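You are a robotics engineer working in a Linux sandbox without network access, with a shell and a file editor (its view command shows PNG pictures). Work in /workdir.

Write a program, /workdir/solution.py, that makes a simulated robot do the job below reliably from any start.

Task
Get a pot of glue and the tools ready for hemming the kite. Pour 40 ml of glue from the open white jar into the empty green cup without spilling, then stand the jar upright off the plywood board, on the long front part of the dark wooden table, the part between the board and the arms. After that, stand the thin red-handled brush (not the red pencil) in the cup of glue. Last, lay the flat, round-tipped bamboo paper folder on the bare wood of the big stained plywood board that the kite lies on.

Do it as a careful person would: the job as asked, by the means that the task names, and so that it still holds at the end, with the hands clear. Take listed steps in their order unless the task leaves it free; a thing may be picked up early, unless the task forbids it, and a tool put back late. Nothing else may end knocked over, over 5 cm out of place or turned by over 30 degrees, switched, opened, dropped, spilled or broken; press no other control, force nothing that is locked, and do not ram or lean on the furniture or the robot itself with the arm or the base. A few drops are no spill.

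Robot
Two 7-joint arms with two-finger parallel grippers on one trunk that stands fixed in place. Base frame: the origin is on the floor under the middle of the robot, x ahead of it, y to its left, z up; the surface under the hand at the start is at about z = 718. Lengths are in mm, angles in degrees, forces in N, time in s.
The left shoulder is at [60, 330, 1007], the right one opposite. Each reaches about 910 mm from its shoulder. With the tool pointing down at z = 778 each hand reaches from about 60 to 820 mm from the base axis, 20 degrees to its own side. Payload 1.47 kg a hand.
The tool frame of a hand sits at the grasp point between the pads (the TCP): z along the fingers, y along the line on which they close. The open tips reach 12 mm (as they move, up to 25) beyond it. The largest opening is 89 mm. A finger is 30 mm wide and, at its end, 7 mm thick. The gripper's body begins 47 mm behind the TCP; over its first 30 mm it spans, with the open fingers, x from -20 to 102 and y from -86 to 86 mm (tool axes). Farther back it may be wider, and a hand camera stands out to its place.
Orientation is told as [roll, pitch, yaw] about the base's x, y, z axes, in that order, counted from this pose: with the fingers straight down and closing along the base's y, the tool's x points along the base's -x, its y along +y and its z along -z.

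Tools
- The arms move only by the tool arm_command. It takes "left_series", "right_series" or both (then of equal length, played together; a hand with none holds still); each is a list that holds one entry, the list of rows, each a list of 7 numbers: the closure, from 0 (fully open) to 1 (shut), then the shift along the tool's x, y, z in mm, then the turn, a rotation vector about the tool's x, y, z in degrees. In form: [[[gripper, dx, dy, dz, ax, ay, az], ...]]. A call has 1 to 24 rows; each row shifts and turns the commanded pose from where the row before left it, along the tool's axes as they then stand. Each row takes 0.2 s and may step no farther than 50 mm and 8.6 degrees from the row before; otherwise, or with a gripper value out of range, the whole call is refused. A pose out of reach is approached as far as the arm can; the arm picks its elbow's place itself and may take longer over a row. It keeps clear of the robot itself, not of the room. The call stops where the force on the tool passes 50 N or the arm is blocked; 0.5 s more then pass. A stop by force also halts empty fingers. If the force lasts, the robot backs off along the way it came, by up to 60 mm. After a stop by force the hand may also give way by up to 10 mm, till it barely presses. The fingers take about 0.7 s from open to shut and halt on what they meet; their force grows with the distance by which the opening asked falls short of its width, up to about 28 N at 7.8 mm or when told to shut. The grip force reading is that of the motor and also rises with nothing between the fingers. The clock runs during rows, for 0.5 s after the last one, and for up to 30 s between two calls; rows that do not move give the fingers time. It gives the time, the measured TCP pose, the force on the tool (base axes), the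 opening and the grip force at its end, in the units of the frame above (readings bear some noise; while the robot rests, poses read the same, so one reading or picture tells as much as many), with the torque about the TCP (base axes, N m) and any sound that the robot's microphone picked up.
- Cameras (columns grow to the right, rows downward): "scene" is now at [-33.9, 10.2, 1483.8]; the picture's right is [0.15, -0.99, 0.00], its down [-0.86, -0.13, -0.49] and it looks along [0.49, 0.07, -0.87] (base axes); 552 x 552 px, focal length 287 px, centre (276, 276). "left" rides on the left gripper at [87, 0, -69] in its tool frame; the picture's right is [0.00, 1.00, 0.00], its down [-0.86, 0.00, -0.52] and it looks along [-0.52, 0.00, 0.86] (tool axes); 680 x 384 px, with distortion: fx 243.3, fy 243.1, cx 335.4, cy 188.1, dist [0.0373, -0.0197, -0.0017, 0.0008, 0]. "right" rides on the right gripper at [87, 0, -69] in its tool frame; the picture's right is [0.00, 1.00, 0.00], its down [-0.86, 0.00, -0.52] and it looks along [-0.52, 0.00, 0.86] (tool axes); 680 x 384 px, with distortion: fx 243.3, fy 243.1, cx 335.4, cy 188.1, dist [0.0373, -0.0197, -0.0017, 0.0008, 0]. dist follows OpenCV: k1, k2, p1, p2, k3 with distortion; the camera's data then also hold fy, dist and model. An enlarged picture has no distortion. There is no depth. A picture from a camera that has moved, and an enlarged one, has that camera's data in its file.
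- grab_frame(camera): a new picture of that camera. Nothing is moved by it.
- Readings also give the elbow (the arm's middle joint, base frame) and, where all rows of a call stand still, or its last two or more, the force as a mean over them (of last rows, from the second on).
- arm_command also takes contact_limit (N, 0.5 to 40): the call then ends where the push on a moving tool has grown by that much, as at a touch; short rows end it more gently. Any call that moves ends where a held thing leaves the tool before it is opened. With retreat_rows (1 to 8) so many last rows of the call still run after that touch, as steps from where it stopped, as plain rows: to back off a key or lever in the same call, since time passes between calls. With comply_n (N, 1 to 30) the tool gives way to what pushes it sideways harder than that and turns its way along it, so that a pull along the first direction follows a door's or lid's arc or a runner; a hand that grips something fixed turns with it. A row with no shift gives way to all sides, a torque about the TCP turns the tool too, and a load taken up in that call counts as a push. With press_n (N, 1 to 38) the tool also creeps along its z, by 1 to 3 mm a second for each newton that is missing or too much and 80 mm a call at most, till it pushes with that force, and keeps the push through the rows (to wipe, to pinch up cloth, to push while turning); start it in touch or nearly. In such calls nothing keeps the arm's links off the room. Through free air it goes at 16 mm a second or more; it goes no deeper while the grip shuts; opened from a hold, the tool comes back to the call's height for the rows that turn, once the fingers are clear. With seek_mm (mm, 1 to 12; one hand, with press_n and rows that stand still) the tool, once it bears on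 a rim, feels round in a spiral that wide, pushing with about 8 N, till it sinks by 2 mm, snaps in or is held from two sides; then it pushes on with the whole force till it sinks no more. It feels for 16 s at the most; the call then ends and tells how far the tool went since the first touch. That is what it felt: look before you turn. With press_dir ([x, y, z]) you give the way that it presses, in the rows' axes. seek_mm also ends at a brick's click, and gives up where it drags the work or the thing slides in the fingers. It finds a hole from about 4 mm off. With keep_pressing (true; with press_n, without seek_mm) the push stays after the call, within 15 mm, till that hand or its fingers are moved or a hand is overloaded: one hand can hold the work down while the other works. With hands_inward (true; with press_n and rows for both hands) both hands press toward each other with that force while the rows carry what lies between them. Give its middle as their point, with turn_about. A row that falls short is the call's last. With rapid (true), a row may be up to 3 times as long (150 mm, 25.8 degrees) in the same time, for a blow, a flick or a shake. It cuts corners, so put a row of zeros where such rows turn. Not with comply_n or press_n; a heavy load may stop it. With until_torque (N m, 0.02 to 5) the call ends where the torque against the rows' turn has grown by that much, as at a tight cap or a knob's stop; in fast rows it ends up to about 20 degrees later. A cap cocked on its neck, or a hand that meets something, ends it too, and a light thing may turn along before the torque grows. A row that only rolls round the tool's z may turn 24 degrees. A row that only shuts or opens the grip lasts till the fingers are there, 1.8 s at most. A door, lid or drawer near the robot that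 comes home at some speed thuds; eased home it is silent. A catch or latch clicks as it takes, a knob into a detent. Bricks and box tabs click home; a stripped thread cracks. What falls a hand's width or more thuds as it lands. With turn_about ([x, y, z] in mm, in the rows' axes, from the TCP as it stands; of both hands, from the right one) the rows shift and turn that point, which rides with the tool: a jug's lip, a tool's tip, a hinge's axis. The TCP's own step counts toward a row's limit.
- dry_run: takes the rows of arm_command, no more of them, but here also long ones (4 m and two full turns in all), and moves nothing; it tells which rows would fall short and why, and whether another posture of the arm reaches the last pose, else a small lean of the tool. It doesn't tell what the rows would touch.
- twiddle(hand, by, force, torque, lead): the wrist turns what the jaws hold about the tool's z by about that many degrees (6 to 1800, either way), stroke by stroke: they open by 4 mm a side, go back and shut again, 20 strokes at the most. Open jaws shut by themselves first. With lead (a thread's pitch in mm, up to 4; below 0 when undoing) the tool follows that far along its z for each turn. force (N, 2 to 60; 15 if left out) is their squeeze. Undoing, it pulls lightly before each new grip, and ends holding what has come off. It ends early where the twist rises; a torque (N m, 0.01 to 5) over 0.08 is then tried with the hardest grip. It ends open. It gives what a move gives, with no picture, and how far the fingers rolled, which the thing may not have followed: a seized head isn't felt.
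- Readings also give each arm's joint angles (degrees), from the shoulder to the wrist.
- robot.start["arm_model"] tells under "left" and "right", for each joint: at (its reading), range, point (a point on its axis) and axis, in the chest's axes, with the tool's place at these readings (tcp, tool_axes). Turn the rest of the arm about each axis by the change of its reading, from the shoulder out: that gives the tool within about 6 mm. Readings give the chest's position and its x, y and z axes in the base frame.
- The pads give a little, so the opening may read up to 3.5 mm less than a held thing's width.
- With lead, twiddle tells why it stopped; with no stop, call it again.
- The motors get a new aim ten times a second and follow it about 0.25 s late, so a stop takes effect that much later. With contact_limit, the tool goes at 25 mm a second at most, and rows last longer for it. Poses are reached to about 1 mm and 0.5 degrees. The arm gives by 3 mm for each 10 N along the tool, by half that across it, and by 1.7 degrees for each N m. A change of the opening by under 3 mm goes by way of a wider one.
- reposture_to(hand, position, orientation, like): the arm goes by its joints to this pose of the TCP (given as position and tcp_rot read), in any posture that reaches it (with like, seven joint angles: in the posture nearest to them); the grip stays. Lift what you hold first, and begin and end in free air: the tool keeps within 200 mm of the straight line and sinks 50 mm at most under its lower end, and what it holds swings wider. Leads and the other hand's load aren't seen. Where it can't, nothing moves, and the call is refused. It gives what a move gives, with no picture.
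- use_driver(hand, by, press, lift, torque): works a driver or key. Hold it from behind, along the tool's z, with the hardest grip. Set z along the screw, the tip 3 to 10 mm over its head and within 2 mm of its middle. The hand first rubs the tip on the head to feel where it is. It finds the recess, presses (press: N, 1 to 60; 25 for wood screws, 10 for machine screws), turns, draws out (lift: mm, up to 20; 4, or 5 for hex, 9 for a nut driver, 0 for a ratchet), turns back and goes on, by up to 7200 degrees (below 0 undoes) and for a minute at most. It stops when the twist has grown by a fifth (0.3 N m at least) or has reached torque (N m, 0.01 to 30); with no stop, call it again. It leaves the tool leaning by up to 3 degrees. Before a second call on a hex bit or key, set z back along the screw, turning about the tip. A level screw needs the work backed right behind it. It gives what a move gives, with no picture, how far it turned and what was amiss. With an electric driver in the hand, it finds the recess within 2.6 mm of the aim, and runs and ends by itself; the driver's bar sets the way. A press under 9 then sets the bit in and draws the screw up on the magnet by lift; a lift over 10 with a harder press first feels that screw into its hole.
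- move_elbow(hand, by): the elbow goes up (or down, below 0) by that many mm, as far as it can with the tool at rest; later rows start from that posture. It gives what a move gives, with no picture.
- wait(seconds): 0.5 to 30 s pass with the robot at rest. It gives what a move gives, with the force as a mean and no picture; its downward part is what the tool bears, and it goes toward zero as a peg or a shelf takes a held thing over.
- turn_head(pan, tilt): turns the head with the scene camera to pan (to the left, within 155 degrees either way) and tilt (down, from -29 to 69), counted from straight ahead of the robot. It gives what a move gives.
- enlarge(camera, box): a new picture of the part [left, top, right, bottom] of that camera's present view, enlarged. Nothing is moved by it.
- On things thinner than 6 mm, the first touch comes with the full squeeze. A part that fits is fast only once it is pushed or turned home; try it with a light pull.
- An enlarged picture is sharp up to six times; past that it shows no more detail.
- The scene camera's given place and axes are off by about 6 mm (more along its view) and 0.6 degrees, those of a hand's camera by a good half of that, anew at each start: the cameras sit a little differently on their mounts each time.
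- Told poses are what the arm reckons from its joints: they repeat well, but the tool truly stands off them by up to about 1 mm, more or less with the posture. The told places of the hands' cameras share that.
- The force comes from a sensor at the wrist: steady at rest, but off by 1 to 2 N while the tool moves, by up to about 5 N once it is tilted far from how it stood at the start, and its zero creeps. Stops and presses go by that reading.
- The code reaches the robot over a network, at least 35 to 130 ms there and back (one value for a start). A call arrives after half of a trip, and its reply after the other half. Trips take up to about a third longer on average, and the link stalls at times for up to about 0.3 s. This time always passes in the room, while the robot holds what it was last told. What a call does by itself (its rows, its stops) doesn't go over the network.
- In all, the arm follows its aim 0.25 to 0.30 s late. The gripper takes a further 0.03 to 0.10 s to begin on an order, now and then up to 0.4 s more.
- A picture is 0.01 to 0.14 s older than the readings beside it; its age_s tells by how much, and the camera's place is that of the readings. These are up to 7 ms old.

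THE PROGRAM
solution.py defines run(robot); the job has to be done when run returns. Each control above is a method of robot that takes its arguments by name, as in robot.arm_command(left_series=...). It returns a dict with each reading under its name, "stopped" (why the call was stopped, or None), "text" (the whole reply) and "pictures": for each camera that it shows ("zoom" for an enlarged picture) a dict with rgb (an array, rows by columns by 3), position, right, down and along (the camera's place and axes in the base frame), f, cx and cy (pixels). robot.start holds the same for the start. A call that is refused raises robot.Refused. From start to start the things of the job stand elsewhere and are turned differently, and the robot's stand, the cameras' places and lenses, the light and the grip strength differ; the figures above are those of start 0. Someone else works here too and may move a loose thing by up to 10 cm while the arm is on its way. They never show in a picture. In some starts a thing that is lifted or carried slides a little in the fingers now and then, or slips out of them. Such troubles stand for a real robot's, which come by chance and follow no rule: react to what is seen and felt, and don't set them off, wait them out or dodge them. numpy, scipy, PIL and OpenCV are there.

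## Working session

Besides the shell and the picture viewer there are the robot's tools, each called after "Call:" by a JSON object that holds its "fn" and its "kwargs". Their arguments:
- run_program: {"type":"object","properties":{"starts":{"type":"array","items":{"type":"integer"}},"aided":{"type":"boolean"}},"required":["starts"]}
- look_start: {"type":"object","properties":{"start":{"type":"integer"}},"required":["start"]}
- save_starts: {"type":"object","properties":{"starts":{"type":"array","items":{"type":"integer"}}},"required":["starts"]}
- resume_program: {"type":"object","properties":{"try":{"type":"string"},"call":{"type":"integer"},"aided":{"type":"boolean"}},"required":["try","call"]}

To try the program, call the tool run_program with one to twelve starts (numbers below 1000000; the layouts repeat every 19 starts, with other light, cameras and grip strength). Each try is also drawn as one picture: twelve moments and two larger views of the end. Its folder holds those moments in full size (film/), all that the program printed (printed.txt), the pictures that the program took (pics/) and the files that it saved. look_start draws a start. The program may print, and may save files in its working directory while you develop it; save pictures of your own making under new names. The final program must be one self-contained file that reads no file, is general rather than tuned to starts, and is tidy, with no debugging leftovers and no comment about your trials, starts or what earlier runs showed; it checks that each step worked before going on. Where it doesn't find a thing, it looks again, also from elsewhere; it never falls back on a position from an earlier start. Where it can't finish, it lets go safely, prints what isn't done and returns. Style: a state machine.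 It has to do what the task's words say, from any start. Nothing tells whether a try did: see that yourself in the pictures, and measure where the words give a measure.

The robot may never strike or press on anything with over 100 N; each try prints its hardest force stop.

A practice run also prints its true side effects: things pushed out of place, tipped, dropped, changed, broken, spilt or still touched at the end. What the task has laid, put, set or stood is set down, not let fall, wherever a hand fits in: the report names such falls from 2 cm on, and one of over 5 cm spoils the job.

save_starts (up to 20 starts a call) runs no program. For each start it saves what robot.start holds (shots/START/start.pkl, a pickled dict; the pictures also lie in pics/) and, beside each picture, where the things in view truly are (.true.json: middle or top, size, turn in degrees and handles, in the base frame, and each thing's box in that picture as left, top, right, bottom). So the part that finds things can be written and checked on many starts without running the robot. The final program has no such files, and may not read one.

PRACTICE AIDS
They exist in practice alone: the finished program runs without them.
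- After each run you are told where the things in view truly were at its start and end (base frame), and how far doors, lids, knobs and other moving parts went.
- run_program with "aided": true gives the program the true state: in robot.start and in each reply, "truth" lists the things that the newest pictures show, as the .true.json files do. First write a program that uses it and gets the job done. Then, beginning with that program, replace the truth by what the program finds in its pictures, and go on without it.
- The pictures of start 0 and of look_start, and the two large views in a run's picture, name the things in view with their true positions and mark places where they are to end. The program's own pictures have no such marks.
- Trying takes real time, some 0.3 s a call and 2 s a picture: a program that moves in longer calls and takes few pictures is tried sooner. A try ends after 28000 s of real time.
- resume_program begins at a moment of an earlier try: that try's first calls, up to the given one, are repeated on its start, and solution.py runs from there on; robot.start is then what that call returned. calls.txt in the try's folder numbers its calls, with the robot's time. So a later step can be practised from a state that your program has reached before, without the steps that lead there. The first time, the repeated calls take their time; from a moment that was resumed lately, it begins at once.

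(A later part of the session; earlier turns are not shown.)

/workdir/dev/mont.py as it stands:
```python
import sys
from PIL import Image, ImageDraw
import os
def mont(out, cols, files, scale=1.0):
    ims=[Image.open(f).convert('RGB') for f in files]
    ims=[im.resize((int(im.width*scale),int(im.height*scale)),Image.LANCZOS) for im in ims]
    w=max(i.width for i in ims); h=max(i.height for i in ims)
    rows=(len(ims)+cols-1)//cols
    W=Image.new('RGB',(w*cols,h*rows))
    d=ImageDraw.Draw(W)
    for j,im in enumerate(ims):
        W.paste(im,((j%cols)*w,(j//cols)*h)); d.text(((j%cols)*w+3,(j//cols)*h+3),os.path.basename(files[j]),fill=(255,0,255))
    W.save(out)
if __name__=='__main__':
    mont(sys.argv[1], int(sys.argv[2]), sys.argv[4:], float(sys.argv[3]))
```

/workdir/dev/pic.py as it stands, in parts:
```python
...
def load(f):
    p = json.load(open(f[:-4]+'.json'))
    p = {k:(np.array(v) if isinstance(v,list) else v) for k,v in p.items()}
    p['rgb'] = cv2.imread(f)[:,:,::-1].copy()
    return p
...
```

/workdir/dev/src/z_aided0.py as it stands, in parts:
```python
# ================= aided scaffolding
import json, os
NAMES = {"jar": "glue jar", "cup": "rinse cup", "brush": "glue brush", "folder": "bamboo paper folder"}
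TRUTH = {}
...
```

Call:
{"fn": "run_program", "kwargs": {"starts": [0,3], "aided": true}}

```text
start 0: the program crashed; ended at 7 s after 4 calls; force stops 0; side effects: none; picture: runs/008_start0/film.png
truly, at the start (base frame, mm): glue jar middle [719.0, 20.0, 766.0], turned 116.0 degrees; rinse cup middle [528.0, 60.0, 761.0], turned 35.0 degrees; bench front leaf top [375.0, 98.0, 718.0], turned -90.0 degrees; glue brush middle [677.0, -249.0, 723.0], turned -84.0 degrees; bamboo paper folder middle [488.0, -126.0, 721.0], turned -5.0 degrees; plywood work board top [910.0, -180.0, 720.0], turned -90.0 degrees; paper offcut middle [490.0, -287.0, 720.0], its own corners [[468.0, -248.0, 718.0], [478.0, -300.0, 722.0], [507.0, -330.0, 718.0], [499.0, -226.0, 718.0]], 100% lying open; paper offcut middle [522.0, -253.0, 719.0], its own corners [[500.0, -223.0, 718.0], [469.0, -245.0, 718.0], [558.0, -286.0, 718.0], [555.0, -253.0, 718.0]], 100% lying open; paper offcut middle [552.0, -220.0, 719.0], its own corners [[532.0, -207.0, 723.0], [535.0, -244.0, 719.0], [567.0, -255.0, 718.0], [568.0, -195.0, 718.0]], 100% lying open; paper offcut middle [485.0, -358.0, 720.0], its own corners [[449.0, -344.0, 718.0], [460.0, -370.0, 718.0], [494.0, -373.0, 721.0], [518.0, -345.0, 718.0]], 100% lying open
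truly, at the end (base frame, mm): glue jar middle [719.0, 20.0, 766.0], turned 116.0 degrees; rinse cup middle [528.0, 60.0, 761.0], turned 35.0 degrees; bench front leaf top [375.0, 98.0, 718.0], turned -90.0 degrees; glue brush middle [677.0, -249.0, 723.0], turned -84.0 degrees; bamboo paper folder middle [488.0, -126.0, 721.0], turned -5.0 degrees; plywood work board top [910.0, -180.0, 720.0], turned -90.0 degrees; thread spool middle [485.0, 570.0, 739.0], turned -90.0 degrees; line spool middle [505.0, -428.0, 738.0], turned -70.0 degrees; small open bag middle [505.0, -428.0, 734.0]; clothes peg middle [495.0, 640.0, 723.0], turned -70.0 degrees; paper offcut middle [485.0, -358.0, 720.0], its own corners [[449.0, -344.0, 718.0], [460.0, -370.0, 718.0], [494.0, -373.0, 721.0], [518.0, -345.0, 718.0]], 100% lying open
SURVEY call 0 t 0.0 right [62.0, -31.0, -23.8, 119.7, -12.0, 89.0, -138.5] w 88.9
Traceback (most recent call last):
  File "solution.py", line 867, in run
    JOB.run()
    ~~~~~~~^^
  File "solution.py", line 553, in run
    state = getattr(self, state.name.lower())()
  File "solution.py", line 862, in wrapped
    return f(self)
  File "solution.py", line 599, in survey
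    self.head.aim(-10, 52)
    ~~~~~~~~~~~~~^^^^^^^^^
  File "solution.py", line 376, in aim
    self.frame = Picture(self.link.call("grab_frame", camera="scene")["pictures"]["scene"])
                         ~~~~~~~~~~~~~~^^^^^^^^^^^^^^^^^^^^^^^^^^^^^^
  File "solution.py", line 830, in call
    p=JOB.arm.pose.p.tolist(), R=JOB.arm.pose.R.tolist(), opening=JOB.arm.opening, time=reply["time"],
                                                                                        ~~~~~^^^^^^^^
KeyError: 'time'

start 3: the program crashed; ended at 8 s after 4 calls; force stops 0; side effects: none; picture: runs/008_start3/film.png
truly, at the start (base frame, mm): glue jar middle [808.0, 20.0, 766.0], turned 102.0 degrees; rinse cup middle [417.0, 80.0, 761.0], turned 58.0 degrees; bench front leaf top [375.0, 97.0, 718.0], turned -90.0 degrees; glue brush middle [661.0, -213.0, 723.0], turned 78.0 degrees; bamboo paper folder middle [511.0, 93.0, 721.0], turned -101.0 degrees; plywood work board top [910.0, -180.0, 720.0], turned -90.0 degrees; paper offcut middle [522.0, -253.0, 719.0], its own corners [[500.0, -223.0, 718.0], [469.0, -246.0, 718.0], [558.0, -286.0, 718.0], [555.0, -253.0, 718.0]], 100% lying open; paper offcut middle [490.0, -287.0, 720.0], its own corners [[468.0, -248.0, 718.0], [478.0, -300.0, 722.0], [507.0, -330.0, 718.0], [499.0, -226.0, 718.0]], 100% lying open; paper offcut middle [552.0, -220.0, 719.0], its own corners [[532.0, -207.0, 723.0], [535.0, -244.0, 719.0], [567.0, -255.0, 718.0], [568.0, -196.0, 718.0]], 100% lying open; paper offcut middle [547.0, -314.0, 720.0], its own corners [[542.0, -289.0, 718.0], [533.0, -330.0, 718.0], [558.0, -323.0, 720.0], [559.0, -303.0, 718.0]], 100% lying open; paper offcut middle [523.0, -335.0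, 720.0], its own corners [[502.0, -327.0, 719.0], [507.0, -337.0, 719.0], [545.0, -350.0, 718.0], [531.0, -328.0, 718.0]], 100% lying open; paper offcut middle [485.0, -358.0, 720.0], its own corners [[449.0, -344.0, 718.0], [460.0, -370.0, 718.0], [494.0, -373.0, 721.0], [518.0, -345.0, 718.0]], 100% lying open; line spool middle [505.0, -428.0, 738.0], turned -70.0 degrees; small open bag middle [505.0, -428.0, 734.0]; paper scrap middle [713.0, -67.0, 721.0], its own corners [[700.0, -63.0, 720.0], [715.0, -80.0, 720.0], [724.0, -74.0, 720.0], [712.0, -53.0, 720.0]], 100% lying open
truly, at the end (base frame, mm): glue jar middle [808.0, 20.0, 766.0], turned 102.0 degrees; rinse cup middle [417.0, 80.0, 761.0], turned 58.0 degrees; bench front leaf top [375.0, 97.0, 718.0], turned -90.0 degrees; glue brush middle [661.0, -213.0, 723.0], turned 78.0 degrees; bamboo paper folder middle [511.0, 93.0, 721.0], turned -101.0 degrees; plywood work board top [910.0, -180.0, 720.0], turned -90.0 degrees; thread spool middle [485.0, 570.0, 739.0], turned -90.0 degrees; line spool middle [505.0, -428.0, 738.0], turned -70.0 degrees; small open bag middle [505.0, -428.0, 734.0]; clothes peg middle [495.0, 640.0, 723.0], turned -70.0 degrees; paper offcut middle [485.0, -358.0, 720.0], its own corners [[449.0, -344.0, 718.0], [460.0, -370.0, 718.0], [494.0, -373.0, 721.0], [518.0, -345.0, 718.0]], 100% lying open
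SURVEY call 0 t 0.0 right [83.9, -22.7, -49.8, 116.3, -17.4, 79.3, -140.3] w 88.7
Traceback (most recent call last):
  File "solution.py", line 867, in run
    JOB.run()
    ~~~~~~~^^
  File "solution.py", line 553, in run
    state = getattr(self, state.name.lower())()
  File "solution.py", line 862, in wrapped
    return f(self)
  File "solution.py", line 599, in survey
    self.head.aim(-10, 52)
    ~~~~~~~~~~~~~^^^^^^^^^
  File "solution.py", line 376, in aim
    self.frame = Picture(self.link.call("grab_frame", camera="scene")["pictures"]["scene"])
                         ~~~~~~~~~~~~~~^^^^^^^^^^^^^^^^^^^^^^^^^^^^^^
  File "solution.py", line 830, in call
    p=JOB.arm.pose.p.tolist(), R=JOB.arm.pose.R.tolist(), opening=JOB.arm.opening, time=reply["time"],
                                                                                        ~~~~~^^^^^^^^
KeyError: 'time'
```

```bash
cd /workdir; ls -la --time-style=full-iso runs/008* runs/009* | head -40
```

```text
runs/008_start0:
total 980
drwxr-xr-x  4 agent agent   4096 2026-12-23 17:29:37.670841470 +0000 .
drwxr-xr-x 10 agent agent   4096 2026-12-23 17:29:26.346840928 +0000 ..
-rw-r--r--  1 agent agent     79 1970-01-01 00:00:00.000000000 +0000 calls.txt
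drwxr-xr-x  2 agent agent   4096 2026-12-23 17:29:37.662841469 +0000 film
-rw-r--r--  1 agent agent 938673 1970-01-01 00:00:00.000000000 +0000 film.png
drwxr-xr-x  2 agent agent   4096 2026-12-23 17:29:31.859781530 +0000 pics
-rw-r--r--  1 agent agent   1109 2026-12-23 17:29:31.870841192 +0000 printed.txt
-rw-r--r--  1 agent agent  35461 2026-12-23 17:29:23.674140063 +0000 solution.py

runs/008_start3:
total 940
drwxr-xr-x  4 agent agent   4096 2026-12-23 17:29:40.878841623 +0000 .
drwxr-xr-x 10 agent agent   4096 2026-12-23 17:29:26.346840928 +0000 ..
-rw-r--r--  1 agent agent     79 1970-01-01 00:00:00.000000000 +0000 calls.txt
drwxr-xr-x  2 agent agent   4096 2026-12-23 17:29:40.870841623 +0000 film
-rw-r--r--  1 agent agent 898541 1970-01-01 00:00:00.000000000 +0000 film.png
drwxr-xr-x  2 agent agent   4096 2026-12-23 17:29:35.062923784 +0000 pics
-rw-r--r--  1 agent agent   1109 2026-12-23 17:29:35.070841345 +0000 printed.txt
-rw-r--r--  1 agent agent  35461 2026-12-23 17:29:26.357088371 +0000 solution.pyls: cannot access 'runs/009*': No such file or directory
```

```bash
cd /workdir; python3 - <<'E'
s=open('dev/src/z_aided0.py').read()
s=s.replace('time=reply["time"]','time=self.readings["time"]')
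s=s.replace('import json, os\n','''import json, os, builtins
def print(*a):
    with open("dbg.txt", "a") as f:
        builtins.print(*a, file=f)
    if not str(a[0]).startswith(" ") and not (len(a) > 1 and a[1] == "call"):
        builtins.print(*a)
''')
open('dev/src/z_aided0.py','w').write(s)
E
cat dev/src/{a_head,b0_pic,c_arm,d_plan,e_job,z_aided0}.py > solution.py
```

```text
(no output)
```

Call:
{"fn": "run_program", "kwargs": {"starts": [0,3,10,15], "aided": true}}

```text
start 0: the program ran to its end; ended at 119 s after 97 calls; force stops 0; side effects: none; picture: runs/009_start0/film.png
truly, at the start (base frame, mm): glue jar middle [719.0, 20.0, 766.0], turned 116.0 degrees; rinse cup middle [528.0, 60.0, 761.0], turned 35.0 degrees; bench front leaf top [375.0, 98.0, 718.0], turned -90.0 degrees; glue brush middle [677.0, -249.0, 723.0], turned -84.0 degrees; bamboo paper folder middle [488.0, -126.0, 721.0], turned -5.0 degrees; plywood work board top [910.0, -180.0, 720.0], turned -90.0 degrees; paper offcut middle [490.0, -287.0, 720.0], its own corners [[468.0, -248.0, 718.0], [478.0, -300.0, 722.0], [507.0, -330.0, 718.0], [499.0, -226.0, 718.0]], 100% lying open; paper offcut middle [522.0, -253.0, 719.0], its own corners [[500.0, -223.0, 718.0], [469.0, -245.0, 718.0], [558.0, -286.0, 718.0], [555.0, -253.0, 718.0]], 100% lying open; paper offcut middle [552.0, -220.0, 719.0], its own corners [[532.0, -207.0, 723.0], [535.0, -244.0, 719.0], [567.0, -255.0, 718.0], [568.0, -195.0, 718.0]], 100% lying open; paper offcut middle [485.0, -358.0, 720.0], its own corners [[449.0, -344.0, 718.0], [460.0, -370.0, 718.0], [494.0, -373.0, 721.0], [518.0, -345.0, 718.0]], 100% lying open
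truly, at the end (base frame, mm): glue jar middle [359.0, 240.0, 764.0], turned 146.0 degrees; rinse cup middle [528.0, 60.0, 761.0], turned 35.0 degrees; bench front leaf top [375.0, 98.0, 718.0], turned -90.0 degrees; glue brush middle [519.0, 83.0, 793.0], turned -71.0 degrees; bamboo paper folder middle [679.0, -210.0, 723.0], turned 90.0 degrees; plywood work board top [910.0, -180.0, 720.0], turned -90.0 degrees; thread spool middle [485.0, 570.0, 739.0], turned -90.0 degrees; line spool middle [505.0, -428.0, 738.0], turned -70.0 degrees; small open bag middle [505.0, -428.0, 734.0]; clothes peg middle [495.0, 640.0, 723.0], turned -70.0 degrees; paper offcut middle [485.0, -358.0, 720.0], its own corners [[449.0, -344.0, 718.0], [460.0, -370.0, 718.0], [494.0, -373.0, 721.0], [518.0, -345.0, 718.0]], 100% lying open
END t 118.1 {'jar': ([359.0, 240.0, 764.0], 0), 'cup': ([528.0, 60.0, 761.0], 0), 'brush': ([519.0, 83.0, 793.0], 54), 'folder': ([679.0, -210.0, 723.0], 0)}

start 3: the program ran to its end; ended at 129 s after 105 calls; force stops 0; side effects: none; picture: runs/009_start3/film.png
truly, at the start (base frame, mm): glue jar middle [808.0, 20.0, 766.0], turned 102.0 degrees; rinse cup middle [417.0, 80.0, 761.0], turned 58.0 degrees; bench front leaf top [375.0, 97.0, 718.0], turned -90.0 degrees; glue brush middle [661.0, -213.0, 723.0], turned 78.0 degrees; bamboo paper folder middle [511.0, 93.0, 721.0], turned -101.0 degrees; plywood work board top [910.0, -180.0, 720.0], turned -90.0 degrees; paper offcut middle [522.0, -253.0, 719.0], its own corners [[500.0, -223.0, 718.0], [469.0, -246.0, 718.0], [558.0, -286.0, 718.0], [555.0, -253.0, 718.0]], 100% lying open; paper offcut middle [490.0, -287.0, 720.0], its own corners [[468.0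, -248.0, 718.0], [478.0, -300.0, 722.0], [507.0, -330.0, 718.0], [499.0, -226.0, 718.0]], 100% lying open; paper offcut middle [552.0, -220.0, 719.0], its own corners [[532.0, -207.0, 723.0], [535.0, -244.0, 719.0], [567.0, -255.0, 718.0], [568.0, -196.0, 718.0]], 100% lying open; paper offcut middle [547.0, -314.0, 720.0], its own corners [[542.0, -289.0, 718.0], [533.0, -330.0, 718.0], [558.0, -323.0, 720.0], [559.0, -303.0, 718.0]], 100% lying open; paper offcut middle [523.0, -335.0, 720.0], its own corners [[502.0, -327.0, 719.0], [507.0, -337.0, 719.0], [545.0, -350.0, 718.0], [531.0, -328.0, 718.0]], 100% lying open; paper offcut middle [485.0, -358.0, 720.0], its own corners [[449.0, -344.0, 718.0], [460.0, -370.0, 718.0], [494.0, -373.0, 721.0], [518.0, -345.0, 718.0]], 100% lying open; line spool middle [505.0, -428.0, 738.0], turned -70.0 degrees; small open bag middle [505.0, -428.0, 734.0]; paper scrap middle [713.0, -67.0, 721.0], its own corners [[700.0, -63.0, 720.0], [715.0, -80.0, 720.0], [724.0, -74.0, 720.0], [712.0, -53.0, 720.0]], 100% lying open
truly, at the end (base frame, mm): glue jar middle [300.0, 319.0, 764.0], turned -165.0 degrees; rinse cup middle [417.0, 80.0, 761.0], turned 58.0 degrees; bench front leaf top [375.0, 97.0, 718.0], turned -90.0 degrees; glue brush middle [397.0, 92.0, 793.0], turned -31.0 degrees; bamboo paper folder middle [678.0, -210.0, 723.0], turned 91.0 degrees; plywood work board top [910.0, -180.0, 720.0], turned -90.0 degrees; thread spool middle [485.0, 570.0, 739.0], turned -90.0 degrees; line spool middle [505.0, -428.0, 738.0], turned -70.0 degrees; small open bag middle [505.0, -428.0, 734.0]; clothes peg middle [495.0, 640.0, 723.0], turned -70.0 degrees; paper offcut middle [485.0, -358.0, 720.0], its own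 corners [[449.0, -344.0, 718.0], [460.0, -370.0, 718.0], [494.0, -373.0, 721.0], [518.0, -345.0, 718.0]], 100% lying open
STAND_BRUSH: reposture_to was refused: it found no way there; nothing moved
END t 128.6 {'jar': ([300.0, 319.0, 764.0], 0), 'cup': ([417.0, 80.0, 761.0], 0), 'brush': ([397.0, 92.0, 793.0], 54), 'folder': ([678.0, -210.0, 723.0], 0)}

start 10: the program ran to its end; ended at 129 s after 97 calls; force stops 0; side effects: none; picture: runs/009_start10/film.png
truly, at the start (base frame, mm): glue jar middle [614.0, 0.0, 766.0], turned -36.0 degrees; rinse cup middle [495.0, 20.0, 761.0], turned 168.0 degrees; bench front leaf top [375.0, 97.0, 718.0], turned -90.0 degrees; glue brush middle [668.0, -268.0, 723.0], turned -108.0 degrees; bamboo paper folder middle [347.0, -256.0, 721.0], turned -157.0 degrees; plywood work board top [910.0, -180.0, 720.0], turned -90.0 degrees; paper offcut middle [490.0, -287.0, 720.0], its own corners [[468.0, -248.0, 718.0], [478.0, -300.0, 722.0], [507.0, -330.0, 718.0], [499.0, -226.0, 718.0]], 100% lying open; paper offcut middle [485.0, -358.0, 720.0], its own corners [[449.0, -344.0, 718.0], [460.0, -370.0, 718.0], [494.0, -373.0, 721.0], [518.0, -345.0, 718.0]], 100% lying open; paper offcut middle [522.0, -253.0, 719.0], its own corners [[500.0, -223.0, 718.0], [469.0, -246.0, 718.0], [558.0, -286.0, 718.0], [555.0, -253.0, 718.0]], 100% lying open; paper offcut middle [523.0, -335.0, 720.0], its own corners [[502.0, -327.0, 719.0], [507.0, -337.0, 719.0], [545.0, -350.0, 718.0], [531.0, -328.0, 718.0]], 100% lying open; line spool middle [505.0, -428.0, 738.0], turned -70.0 degrees; small open bag middle [505.0, -428.0, 734.0]; paper offcut middle [547.0, -314.0, 720.0], its own corners [[542.0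, -289.0, 718.0], [533.0, -330.0, 718.0], [558.0, -323.0, 720.0], [559.0, -303.0, 718.0]], 100% lying open; paper offcut middle [552.0, -220.0, 719.0], its own corners [[532.0, -207.0, 723.0], [535.0, -244.0, 719.0], [567.0, -255.0, 718.0], [568.0, -196.0, 718.0]], 100% lying open
truly, at the end (base frame, mm): glue jar middle [362.0, 241.0, 764.0], turned -38.0 degrees; rinse cup middle [495.0, 20.0, 761.0], turned 168.0 degrees; bench front leaf top [375.0, 97.0, 718.0], turned -90.0 degrees; glue brush middle [488.0, 43.0, 793.0], turned -74.0 degrees; bamboo paper folder middle [659.0, 40.0, 723.0], turned 90.0 degrees; plywood work board top [910.0, -180.0, 720.0], turned -90.0 degrees; thread spool middle [485.0, 570.0, 739.0], turned -90.0 degrees; line spool middle [505.0, -428.0, 738.0], turned -70.0 degrees; small open bag middle [505.0, -428.0, 734.0]; clothes peg middle [495.0, 640.0, 723.0], turned -70.0 degrees; paper offcut middle [485.0, -358.0, 720.0], its own corners [[449.0, -344.0, 718.0], [460.0, -370.0, 718.0], [494.0, -373.0, 721.0], [518.0, -345.0, 718.0]], 100% lying open
END t 127.8 {'jar': ([362.0, 241.0, 764.0], 0), 'cup': ([495.0, 20.0, 761.0], 0), 'brush': ([488.0, 43.0, 793.0], 54), 'folder': ([659.0, 40.0, 723.0], 0)}

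start 15: the program ran to its end; ended at 135 s after 112 calls; force stops 0; side effects: none; picture: runs/009_start15/film.png
truly, at the start (base frame, mm): glue jar middle [817.0, -54.0, 766.0], turned -58.0 degrees; rinse cup middle [555.0, -23.0, 761.0], turned 66.0 degrees; bench front leaf top [375.0, 47.0, 718.0], turned -90.0 degrees; glue brush middle [682.0, 33.0, 723.0], turned -80.0 degrees; bamboo paper folder middle [280.0, -97.0, 721.0], turned 22.0 degrees; plywood work board top [910.0, -230.0, 720.0], turned -90.0 degrees
truly, at the end (base frame, mm): glue jar middle [422.0, 200.0, 764.0], turned -26.0 degrees; rinse cup middle [555.0, -23.0, 761.0], turned 67.0 degrees; bench front leaf top [375.0, 47.0, 718.0], turned -90.0 degrees; glue brush middle [554.0, 2.0, 793.0], turned -84.0 degrees; bamboo paper folder middle [680.0, -261.0, 723.0], turned 90.0 degrees; plywood work board top [910.0, -230.0, 720.0], turned -90.0 degrees; thread spool middle [485.0, 520.0, 739.0], turned -90.0 degrees; line spool middle [505.0, -478.0, 738.0], turned -70.0 degrees; small open bag middle [505.0, -478.0, 734.0]; clothes peg middle [495.0, 590.0, 723.0], turned -70.0 degrees; paper offcut middle [485.0, -408.0, 720.0], its own corners [[449.0, -394.0, 718.0], [460.0, -420.0, 718.0], [494.0, -423.0, 721.0], [518.0, -395.0, 718.0]], 100% lying open; paper offcut middle [523.0, -385.0, 720.0], its own corners [[502.0, -377.0, 719.0], [507.0, -387.0, 719.0], [545.0, -400.0, 718.0], [531.0, -378.0, 718.0]], 100% lying open
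TAKE_BRUSH: the brush is not where it was
END t 134.1 {'jar': ([422.0, 200.0, 764.0], 0), 'cup': ([555.0, -23.0, 761.0], 0), 'brush': ([554.0, 2.0, 793.0], 54), 'folder': ([680.0, -261.0, 723.0], 0)}
```

```bash
cd /workdir; cat runs/009_start0/dbg.txt
```

```text
SURVEY call 0 t 0.0 right [62.0, -31.0, -23.8, 119.7, -12.0, 89.0, -138.5] w 88.9
TAKE_JAR call 9 t 6.9 right [-41.4, -32.1, 1.1, 127.8, 0.6, 84.4, -40.6] w 88.9
   jar in hand 18 [ 2.9 -0.6 -0.1] tilt 0 dip 21.8 w 65.5
POUR call 20 t 21.1 right [14.8, 41.4, 7.7, 89.3, 101.1, 36.8, -128.4] w 65.5
   jar in hand 21 [ 3.5 -0.2  0.5] tilt 0 dip 22.2 w 65.5
   jar in hand 23 [ 2.9 -1.   0.3] tilt 55 dip 77.1 w 65.5
SET_JAR_DOWN call 27 t 31.6 right [9.6, 40.8, 9.2, 91.7, 63.5, 77.5, -130.8] w 65.5
   jar in hand 28 [ 2.  -0.3  0.8] tilt 0 dip 22.0 w 65.5
   jar in hand 30 [ 2.3 -1.2  1. ] tilt 4 dip 22.0 w 65.5
   stop 32 arm_command stopped in row 14 (right hand): the force on the tool changed by as much as was asked; the commanded pose now lies on the row's line, as far along as the tool got [[300.0, 530.0, 1080.0], [359.3, 239.9, 764.4]] [[-0.1, -0.1, 0.2], [0.0, 0.8, 0.0]]
SURVEY call 35 t 44.7 right [23.2, 12.3, 23.6, 127.7, 104.9, 43.3, -138.9] w 88.9
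   moved 38 SURVEY jar [359.0, 240.0, 886.0] 147.0 -> [359.0, 240.0, 764.0] 146.0 0
TAKE_BRUSH call 43 t 48.6 right [-41.2, -32.1, 1.1, 127.6, 0.6, 84.7, -40.6] w 88.9
   stop 50 arm_command stopped in row 16 (right hand): the force on the tool changed by as much as was asked; the commanded pose now lies on the row's line, as far along as the tool got [[300.0, 530.0, 1080.0], [672.6, -199.0, 744.5]] [[-0.4, 0.1, 0.1], [0.1, 0.0, 0.6]]
STAND_BRUSH call 54 t 67.2 right [9.0, 31.9, 4.4, 74.1, -2.4, 74.3, -83.0] w 6.6
   brush in hand 59 [-51.6  -0.4  22.3] tilt 78 dip 14.3 w 6.6
   brush in hand 62 [-50.9  -0.2  22.1] tilt 68 dip 23.9 w 6.6
SURVEY call 65 t 81.3 right [11.9, 28.4, 4.4, 96.4, 65.9, 78.8, -122.7] w 44.8
   moved 68 SURVEY brush [518.0, 83.0, 805.0] -71.0 -> [519.0, 83.0, 793.0] -71.0 54
TAKE_FOLDER call 72 t 85.0 right [-41.3, -32.2, 1.1, 127.7, 0.5, 84.5, -40.4] w 44.8
   stop 79 arm_command stopped in row 14 (right hand): the force on the tool changed by as much as was asked; the commanded pose now lies on the row's line, as far along as the tool got [[300.0, 530.0, 1080.0], [487.6, -126.3, 741.1]] [[-0.4, -0.2, 0.1], [0.2, -0.2, 0.0]]
LAY_FOLDER call 83 t 100.3 right [24.1, 1.2, 1.5, 116.7, -0.2, 61.9, 30.7] w 22.0
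   stop 86 arm_command stopped in row 15 (right hand): the force on the tool changed by as much as was asked; the commanded pose now lies on the row's line, as far along as the tool got [[300.0, 530.0, 1080.0], [679.7, -210.2, 746.4]] [[-0.2, 0.1, -0.1], [0.4, 0.2, 0.4]]
SURVEY call 90 t 114.2 right [9.0, 33.8, 2.7, 71.5, -1.4, 74.9, -78.4] w 45.8
   moved 93 SURVEY folder [488.0, -126.0, 721.0] -5.0 -> [679.0, -210.0, 723.0] 90.0 0
END t 118.1 {'jar': ([359.0, 240.0, 764.0], 0), 'cup': ([528.0, 60.0, 761.0], 0), 'brush': ([519.0, 83.0, 793.0], 54), 'folder': ([679.0, -210.0, 723.0], 0)}
```

```bash
cd /workdir; for s in 3 10 15; do echo == $s; grep -v "   stop" runs/009_start$s/dbg.txt | grep -v "^[A-Z_]* call" | cut -c1-150; done; grep -h "^STAND_BRUSH call" runs/009_start3/dbg.txt
```

```text
== 3
   jar in hand 18 [ 3.   0.3 -0.5] tilt 0 dip 22.0 w 66.9
   jar in hand 21 [ 3.5  0.6 -1. ] tilt 0 dip 22.4 w 66.9
   jar in hand 23 [ 2.3  0.3 -1.2] tilt 54 dip 77.0 w 65.5
   jar in hand 28 [ 0.8 -0.  -2.1] tilt 1 dip 21.7 w 65.5
   jar in hand 30 [ 1.3 -0.5 -0.8] tilt 1 dip 22.0 w 65.5
   moved 38 SURVEY jar [300.0, 318.0, 885.0] -166.0 -> [300.0, 319.0, 764.0] -165.0 0
STAND_BRUSH: reposture_to was refused: it found no way there; nothing moved
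   brush in hand 67 [-52.3  -0.3  22.7] tilt 76 dip 13.8 w 6.8
   brush in hand 70 [-51.7  -0.9  23.6] tilt 66 dip 24.1 w 6.8
   moved 76 SURVEY brush [395.0, 92.0, 803.0] -32.0 -> [397.0, 92.0, 793.0] -31.0 54
   moved 101 SURVEY folder [511.0, 93.0, 721.0] -101.0 -> [678.0, -210.0, 723.0] 91.0 0
END t 128.6 {'jar': ([300.0, 319.0, 764.0], 0), 'cup': ([417.0, 80.0, 761.0], 0), 'brush': ([397.0, 92.0, 793.0], 54), 'folder': ([678.0, -210.0, 723.
== 10
   jar in hand 18 [ 3.9  1.3 -1.1] tilt 0 dip 21.7 w 66.0
   jar in hand 21 [ 4.4  0.3 -0.7] tilt 0 dip 21.7 w 66.0
   jar in hand 23 [ 3.2 -0.7 -0.1] tilt 56 dip 77.2 w 66.0
   jar in hand 28 [ 4.3 -0.4 -1.1] tilt 0 dip 22.1 w 66.0
   jar in hand 30 [ 4.   1.2 -0.2] tilt 0 dip 21.6 w 66.0
   moved 38 SURVEY jar [360.0, 239.0, 889.0] -38.0 -> [362.0, 241.0, 764.0] -38.0 0
   brush in hand 59 [-48.3   0.3  21.9] tilt 76 dip 13.8 w 6.8
   brush in hand 62 [-48.9   0.9  21.7] tilt 66 dip 24.3 w 6.8
   moved 68 SURVEY brush [488.0, 44.0, 808.0] -71.0 -> [488.0, 43.0, 793.0] -74.0 54
   moved 93 SURVEY folder [347.0, -256.0, 721.0] -157.0 -> [659.0, 40.0, 723.0] 90.0 0
END t 127.8 {'jar': ([362.0, 241.0, 764.0], 0), 'cup': ([495.0, 20.0, 761.0], 0), 'brush': ([488.0, 43.0, 793.0], 54), 'folder': ([659.0, 40.0, 723.0]
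== 15
   jar in hand 18 [ 4.5  1.1 -1.6] tilt 0 dip 22.2 w 66.8
   jar in hand 21 [ 4.8  1.1 -1.6] tilt 1 dip 21.5 w 66.8
   jar in hand 23 [ 3.3  0.5 -1.2] tilt 55 dip 77.0 w 66.8
   jar in hand 28 [ 4.3  0.9 -1.9] tilt 0 dip 21.8 w 66.8
   jar in hand 30 [ 4.   1.2 -1.6] tilt 0 dip 22.0 w 66.8
   moved 38 SURVEY jar [421.0, 199.0, 888.0] -26.0 -> [422.0, 200.0, 764.0] -26.0 0
   moved 48 TAKE_BRUSH brush [682.0, 33.0, 723.0] -80.0 -> [633.0, 20.0, 723.0] -77.0 5
TAKE_BRUSH: the brush is not where it was
   brush in hand 74 [-50.6  -0.3  22.4] tilt 76 dip 14.2 w 6.9
   brush in hand 77 [-50.2   0.7  19.9] tilt 66 dip 23.9 w 6.9
   moved 83 SURVEY brush [550.0, 1.0, 806.0] -79.0 -> [554.0, 2.0, 793.0] -84.0 54
   moved 108 SURVEY folder [280.0, -97.0, 721.0] 22.0 -> [680.0, -261.0, 723.0] 90.0 0
END t 134.1 {'jar': ([422.0, 200.0, 764.0], 0), 'cup': ([555.0, -23.0, 761.0], 0), 'brush': ([554.0, 2.0, 793.0], 54), 'folder': ([680.0, -261.0, 723.
STAND_BRUSH call 54 t 67.0 right [8.1, 24.7, -1.8, 85.3, 0.6, 70.0, 108.0] w 6.8
STAND_BRUSH call 62 t 71.9 right [-41.3, -31.9, 1.1, 127.6, 0.6, 84.7, -40.4] w 6.8
```

View /workdir/runs/009_start0/film.png

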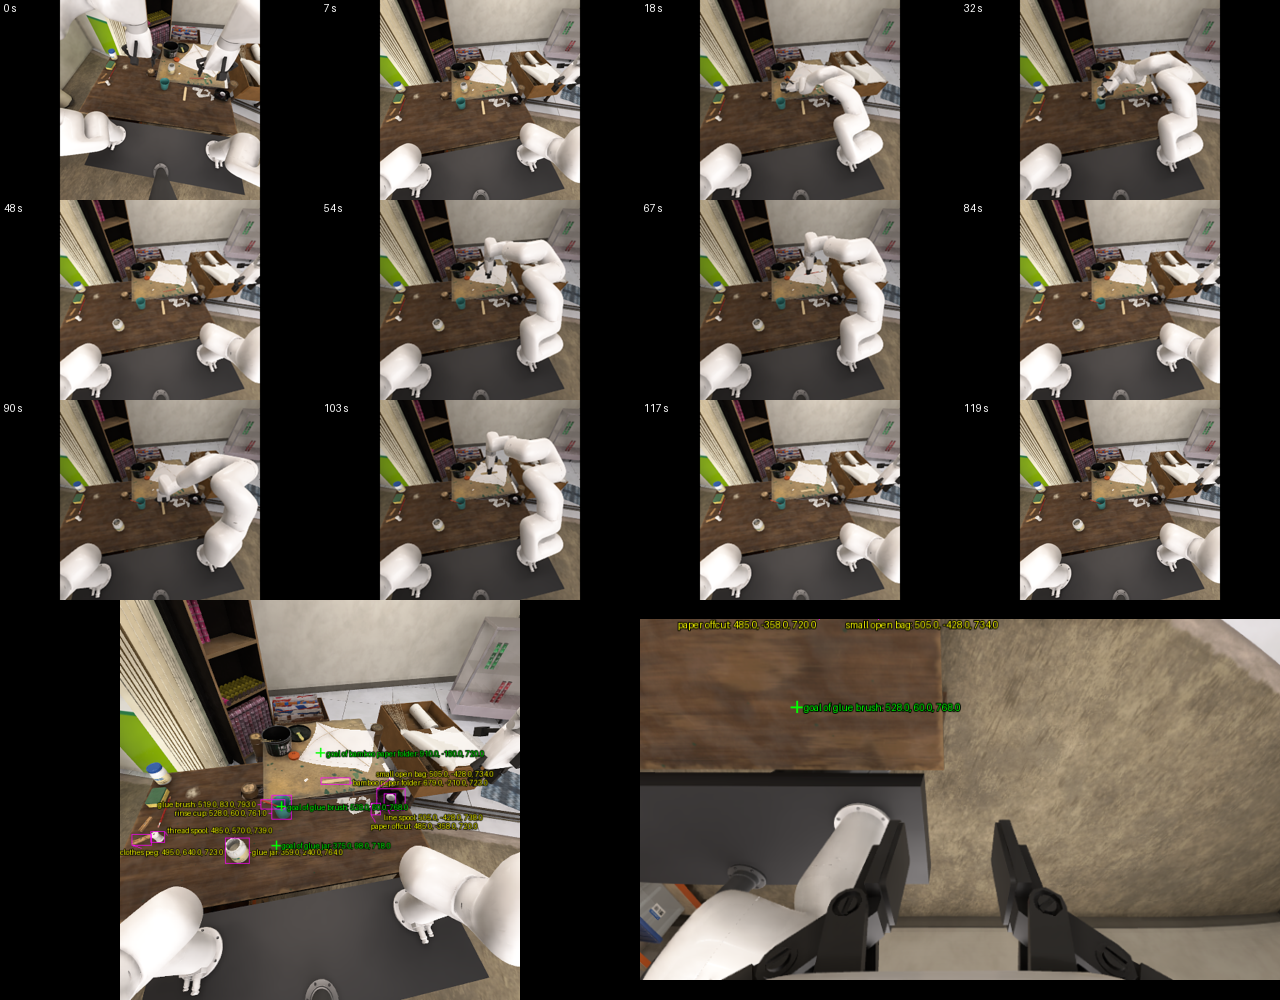

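```bash
cd /workdir; P=runs/009_start15/pics; ls $P | grep png | tr '\n' ' '; python3 dev/mont.py /tmp/a.png 4 0.6 $P/0{13,15,17,19,21,23,24,26,28,30,46,48}_zoom.png 2>&1 | tail -1; python3 - <<'E'
import json
for e in json.load(open('/workdir/runs/009_start15/log.json')): print(e['n'],e['state'][:6],e['camera'][0],end=' | ')
E
```

```text
000_left.png 000_right.png 000_scene.png 005_scene.png 006_zoom.png 007_zoom.png 008_zoom.png 009_zoom.png 010_zoom.png 013_zoom.png 016_zoom.png 018_zoom.png 021_zoom.png 024_zoom.png 027_zoom.png 028_zoom.png 030_zoom.png 032_zoom.png 035_zoom.png 045_scene.png 046_zoom.png 047_zoom.png 048_zoom.png 049_zoom.png 050_zoom.png 054_zoom.png 056_zoom.png 063_scene.png 064_zoom.png 065_zoom.png 066_zoom.png 067_zoom.png 068_zoom.png 071_zoom.png 074_zoom.png 084_zoom.png 086_zoom.png 087_zoom.png 090_zoom.png 091_zoom.png 098_scene.png 099_zoom.png 100_zoom.png 101_zoom.png 102_zoom.png 105_zoom.png 108_zoom.png 127_scene.png 128_zoom.png 129_zoom.png 130_zoom.png 131_zoom.png FileNotFoundError: [Errno 2] No such file or directory: 'runs/009_start15/pics/015_zoom.png'
4 SURVEY s | 5 SURVEY s | 6 SURVEY s | 7 SURVEY s | 8 SURVEY s | 9 SURVEY s | 12 TAKE_J r | 14 TAKE_J r | 16 TAKE_J r | 18 TAKE_J r | 21 POUR r | 23 POUR r | 24 POUR r | 26 POUR r | 28 SET_JA r | 30 SET_JA r | 38 SURVEY s | 39 SURVEY s | 40 SURVEY s | 41 SURVEY s | 42 SURVEY s | 43 SURVEY s | 46 TAKE_B l | 48 TAKE_B l | 53 SURVEY s | 54 SURVEY s | 55 SURVEY s | 56 SURVEY s | 57 SURVEY s | 58 SURVEY s | 61 TAKE_B r | 63 TAKE_B r | 71 STAND_ r | 73 STAND_ r | 74 STAND_ s | 76 STAND_ r | 77 STAND_ s | 83 SURVEY s | 84 SURVEY s | 85 SURVEY s | 86 SURVEY s | 87 SURVEY s | 90 TAKE_F r | 92 TAKE_F r | 108 SURVEY s | 109 SURVEY s | 110 SURVEY s | 111 SURVEY s | 112 SURVEY s | 
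```

```bash
cd /workdir; cat > dev/data.py <<'E'
import json, glob, os, sys, numpy as np, cv2
def load(f):
    p = json.load(open(f[:-4]+'.json'))
    p['rgb'] = cv2.imread(f)[:,:,::-1].copy()
    return p
def entries(pattern):
    for d in sorted(glob.glob('/workdir/runs/'+pattern)):
        if not os.path.exists(d+'/log.json'): continue
        log = json.load(open(d+'/log.json'))
        files = sorted(f for f in glob.glob(d+'/pics/*.png') if not os.path.basename(f).startswith('000'))
        assert len(files)==len(log), (d,len(files),len(log))
        k=0; last=None
        for e,f in zip(log,files):
            k = k+1 if e['state']==last else 0
            last=e['state']
            e['file']=f; e['k']=k; e['run']=os.path.basename(d)
            yield e
def sheet(ims, cols, out, w=None):
    H=max(i.shape[0] for i in ims); W=max(i.shape[1] for i in ims)
    rows=(len(ims)+cols-1)//cols
    S=np.zeros((rows*H,cols*W,3),np.uint8)
    for n,i in enumerate(ims):
        i=np.nan_to_num(i).clip(0,255).astype(np.uint8)
        if i.ndim==2: i=np.dstack([i]*3)
        S[n//cols*H:n//cols*H+i.shape[0], n%cols*W:n%cols*W+i.shape[1]]=i
    if w: S=cv2.resize(S,(w,int(S.shape[0]*w/S.shape[1])),interpolation=cv2.INTER_AREA)
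    cv2.imwrite(out,S[:,:,::-1])
def label(im,t):
    im=np.ascontiguousarray(np.nan_to_num(im).clip(0,255).astype(np.uint8))
    if im.ndim==2: im=np.dstack([im]*3)
    cv2.putText(im,t,(4,18),0,0.6,(255,0,255),2); return im
E
python3 - <<'E'
import sys; sys.path.insert(0,'/workdir/dev')
from data import *
E=[e for e in entries('009_start15') if e['camera']!='scene']
sheet([label(load(e['file'])['rgb'],f"{e['n']} {e['state']}") for e in E],4,'/tmp/a.png',1800)
E=[e for e in entries('009_start15') if e['n'] in (5,6,7,8,9,74,77,84,109,110)]
sheet([label(load(e['file'])['rgb'],f"{e['n']} {e['state']}") for e in E],5,'/tmp/b.png',2000)
E
```

```text
(no output)
```

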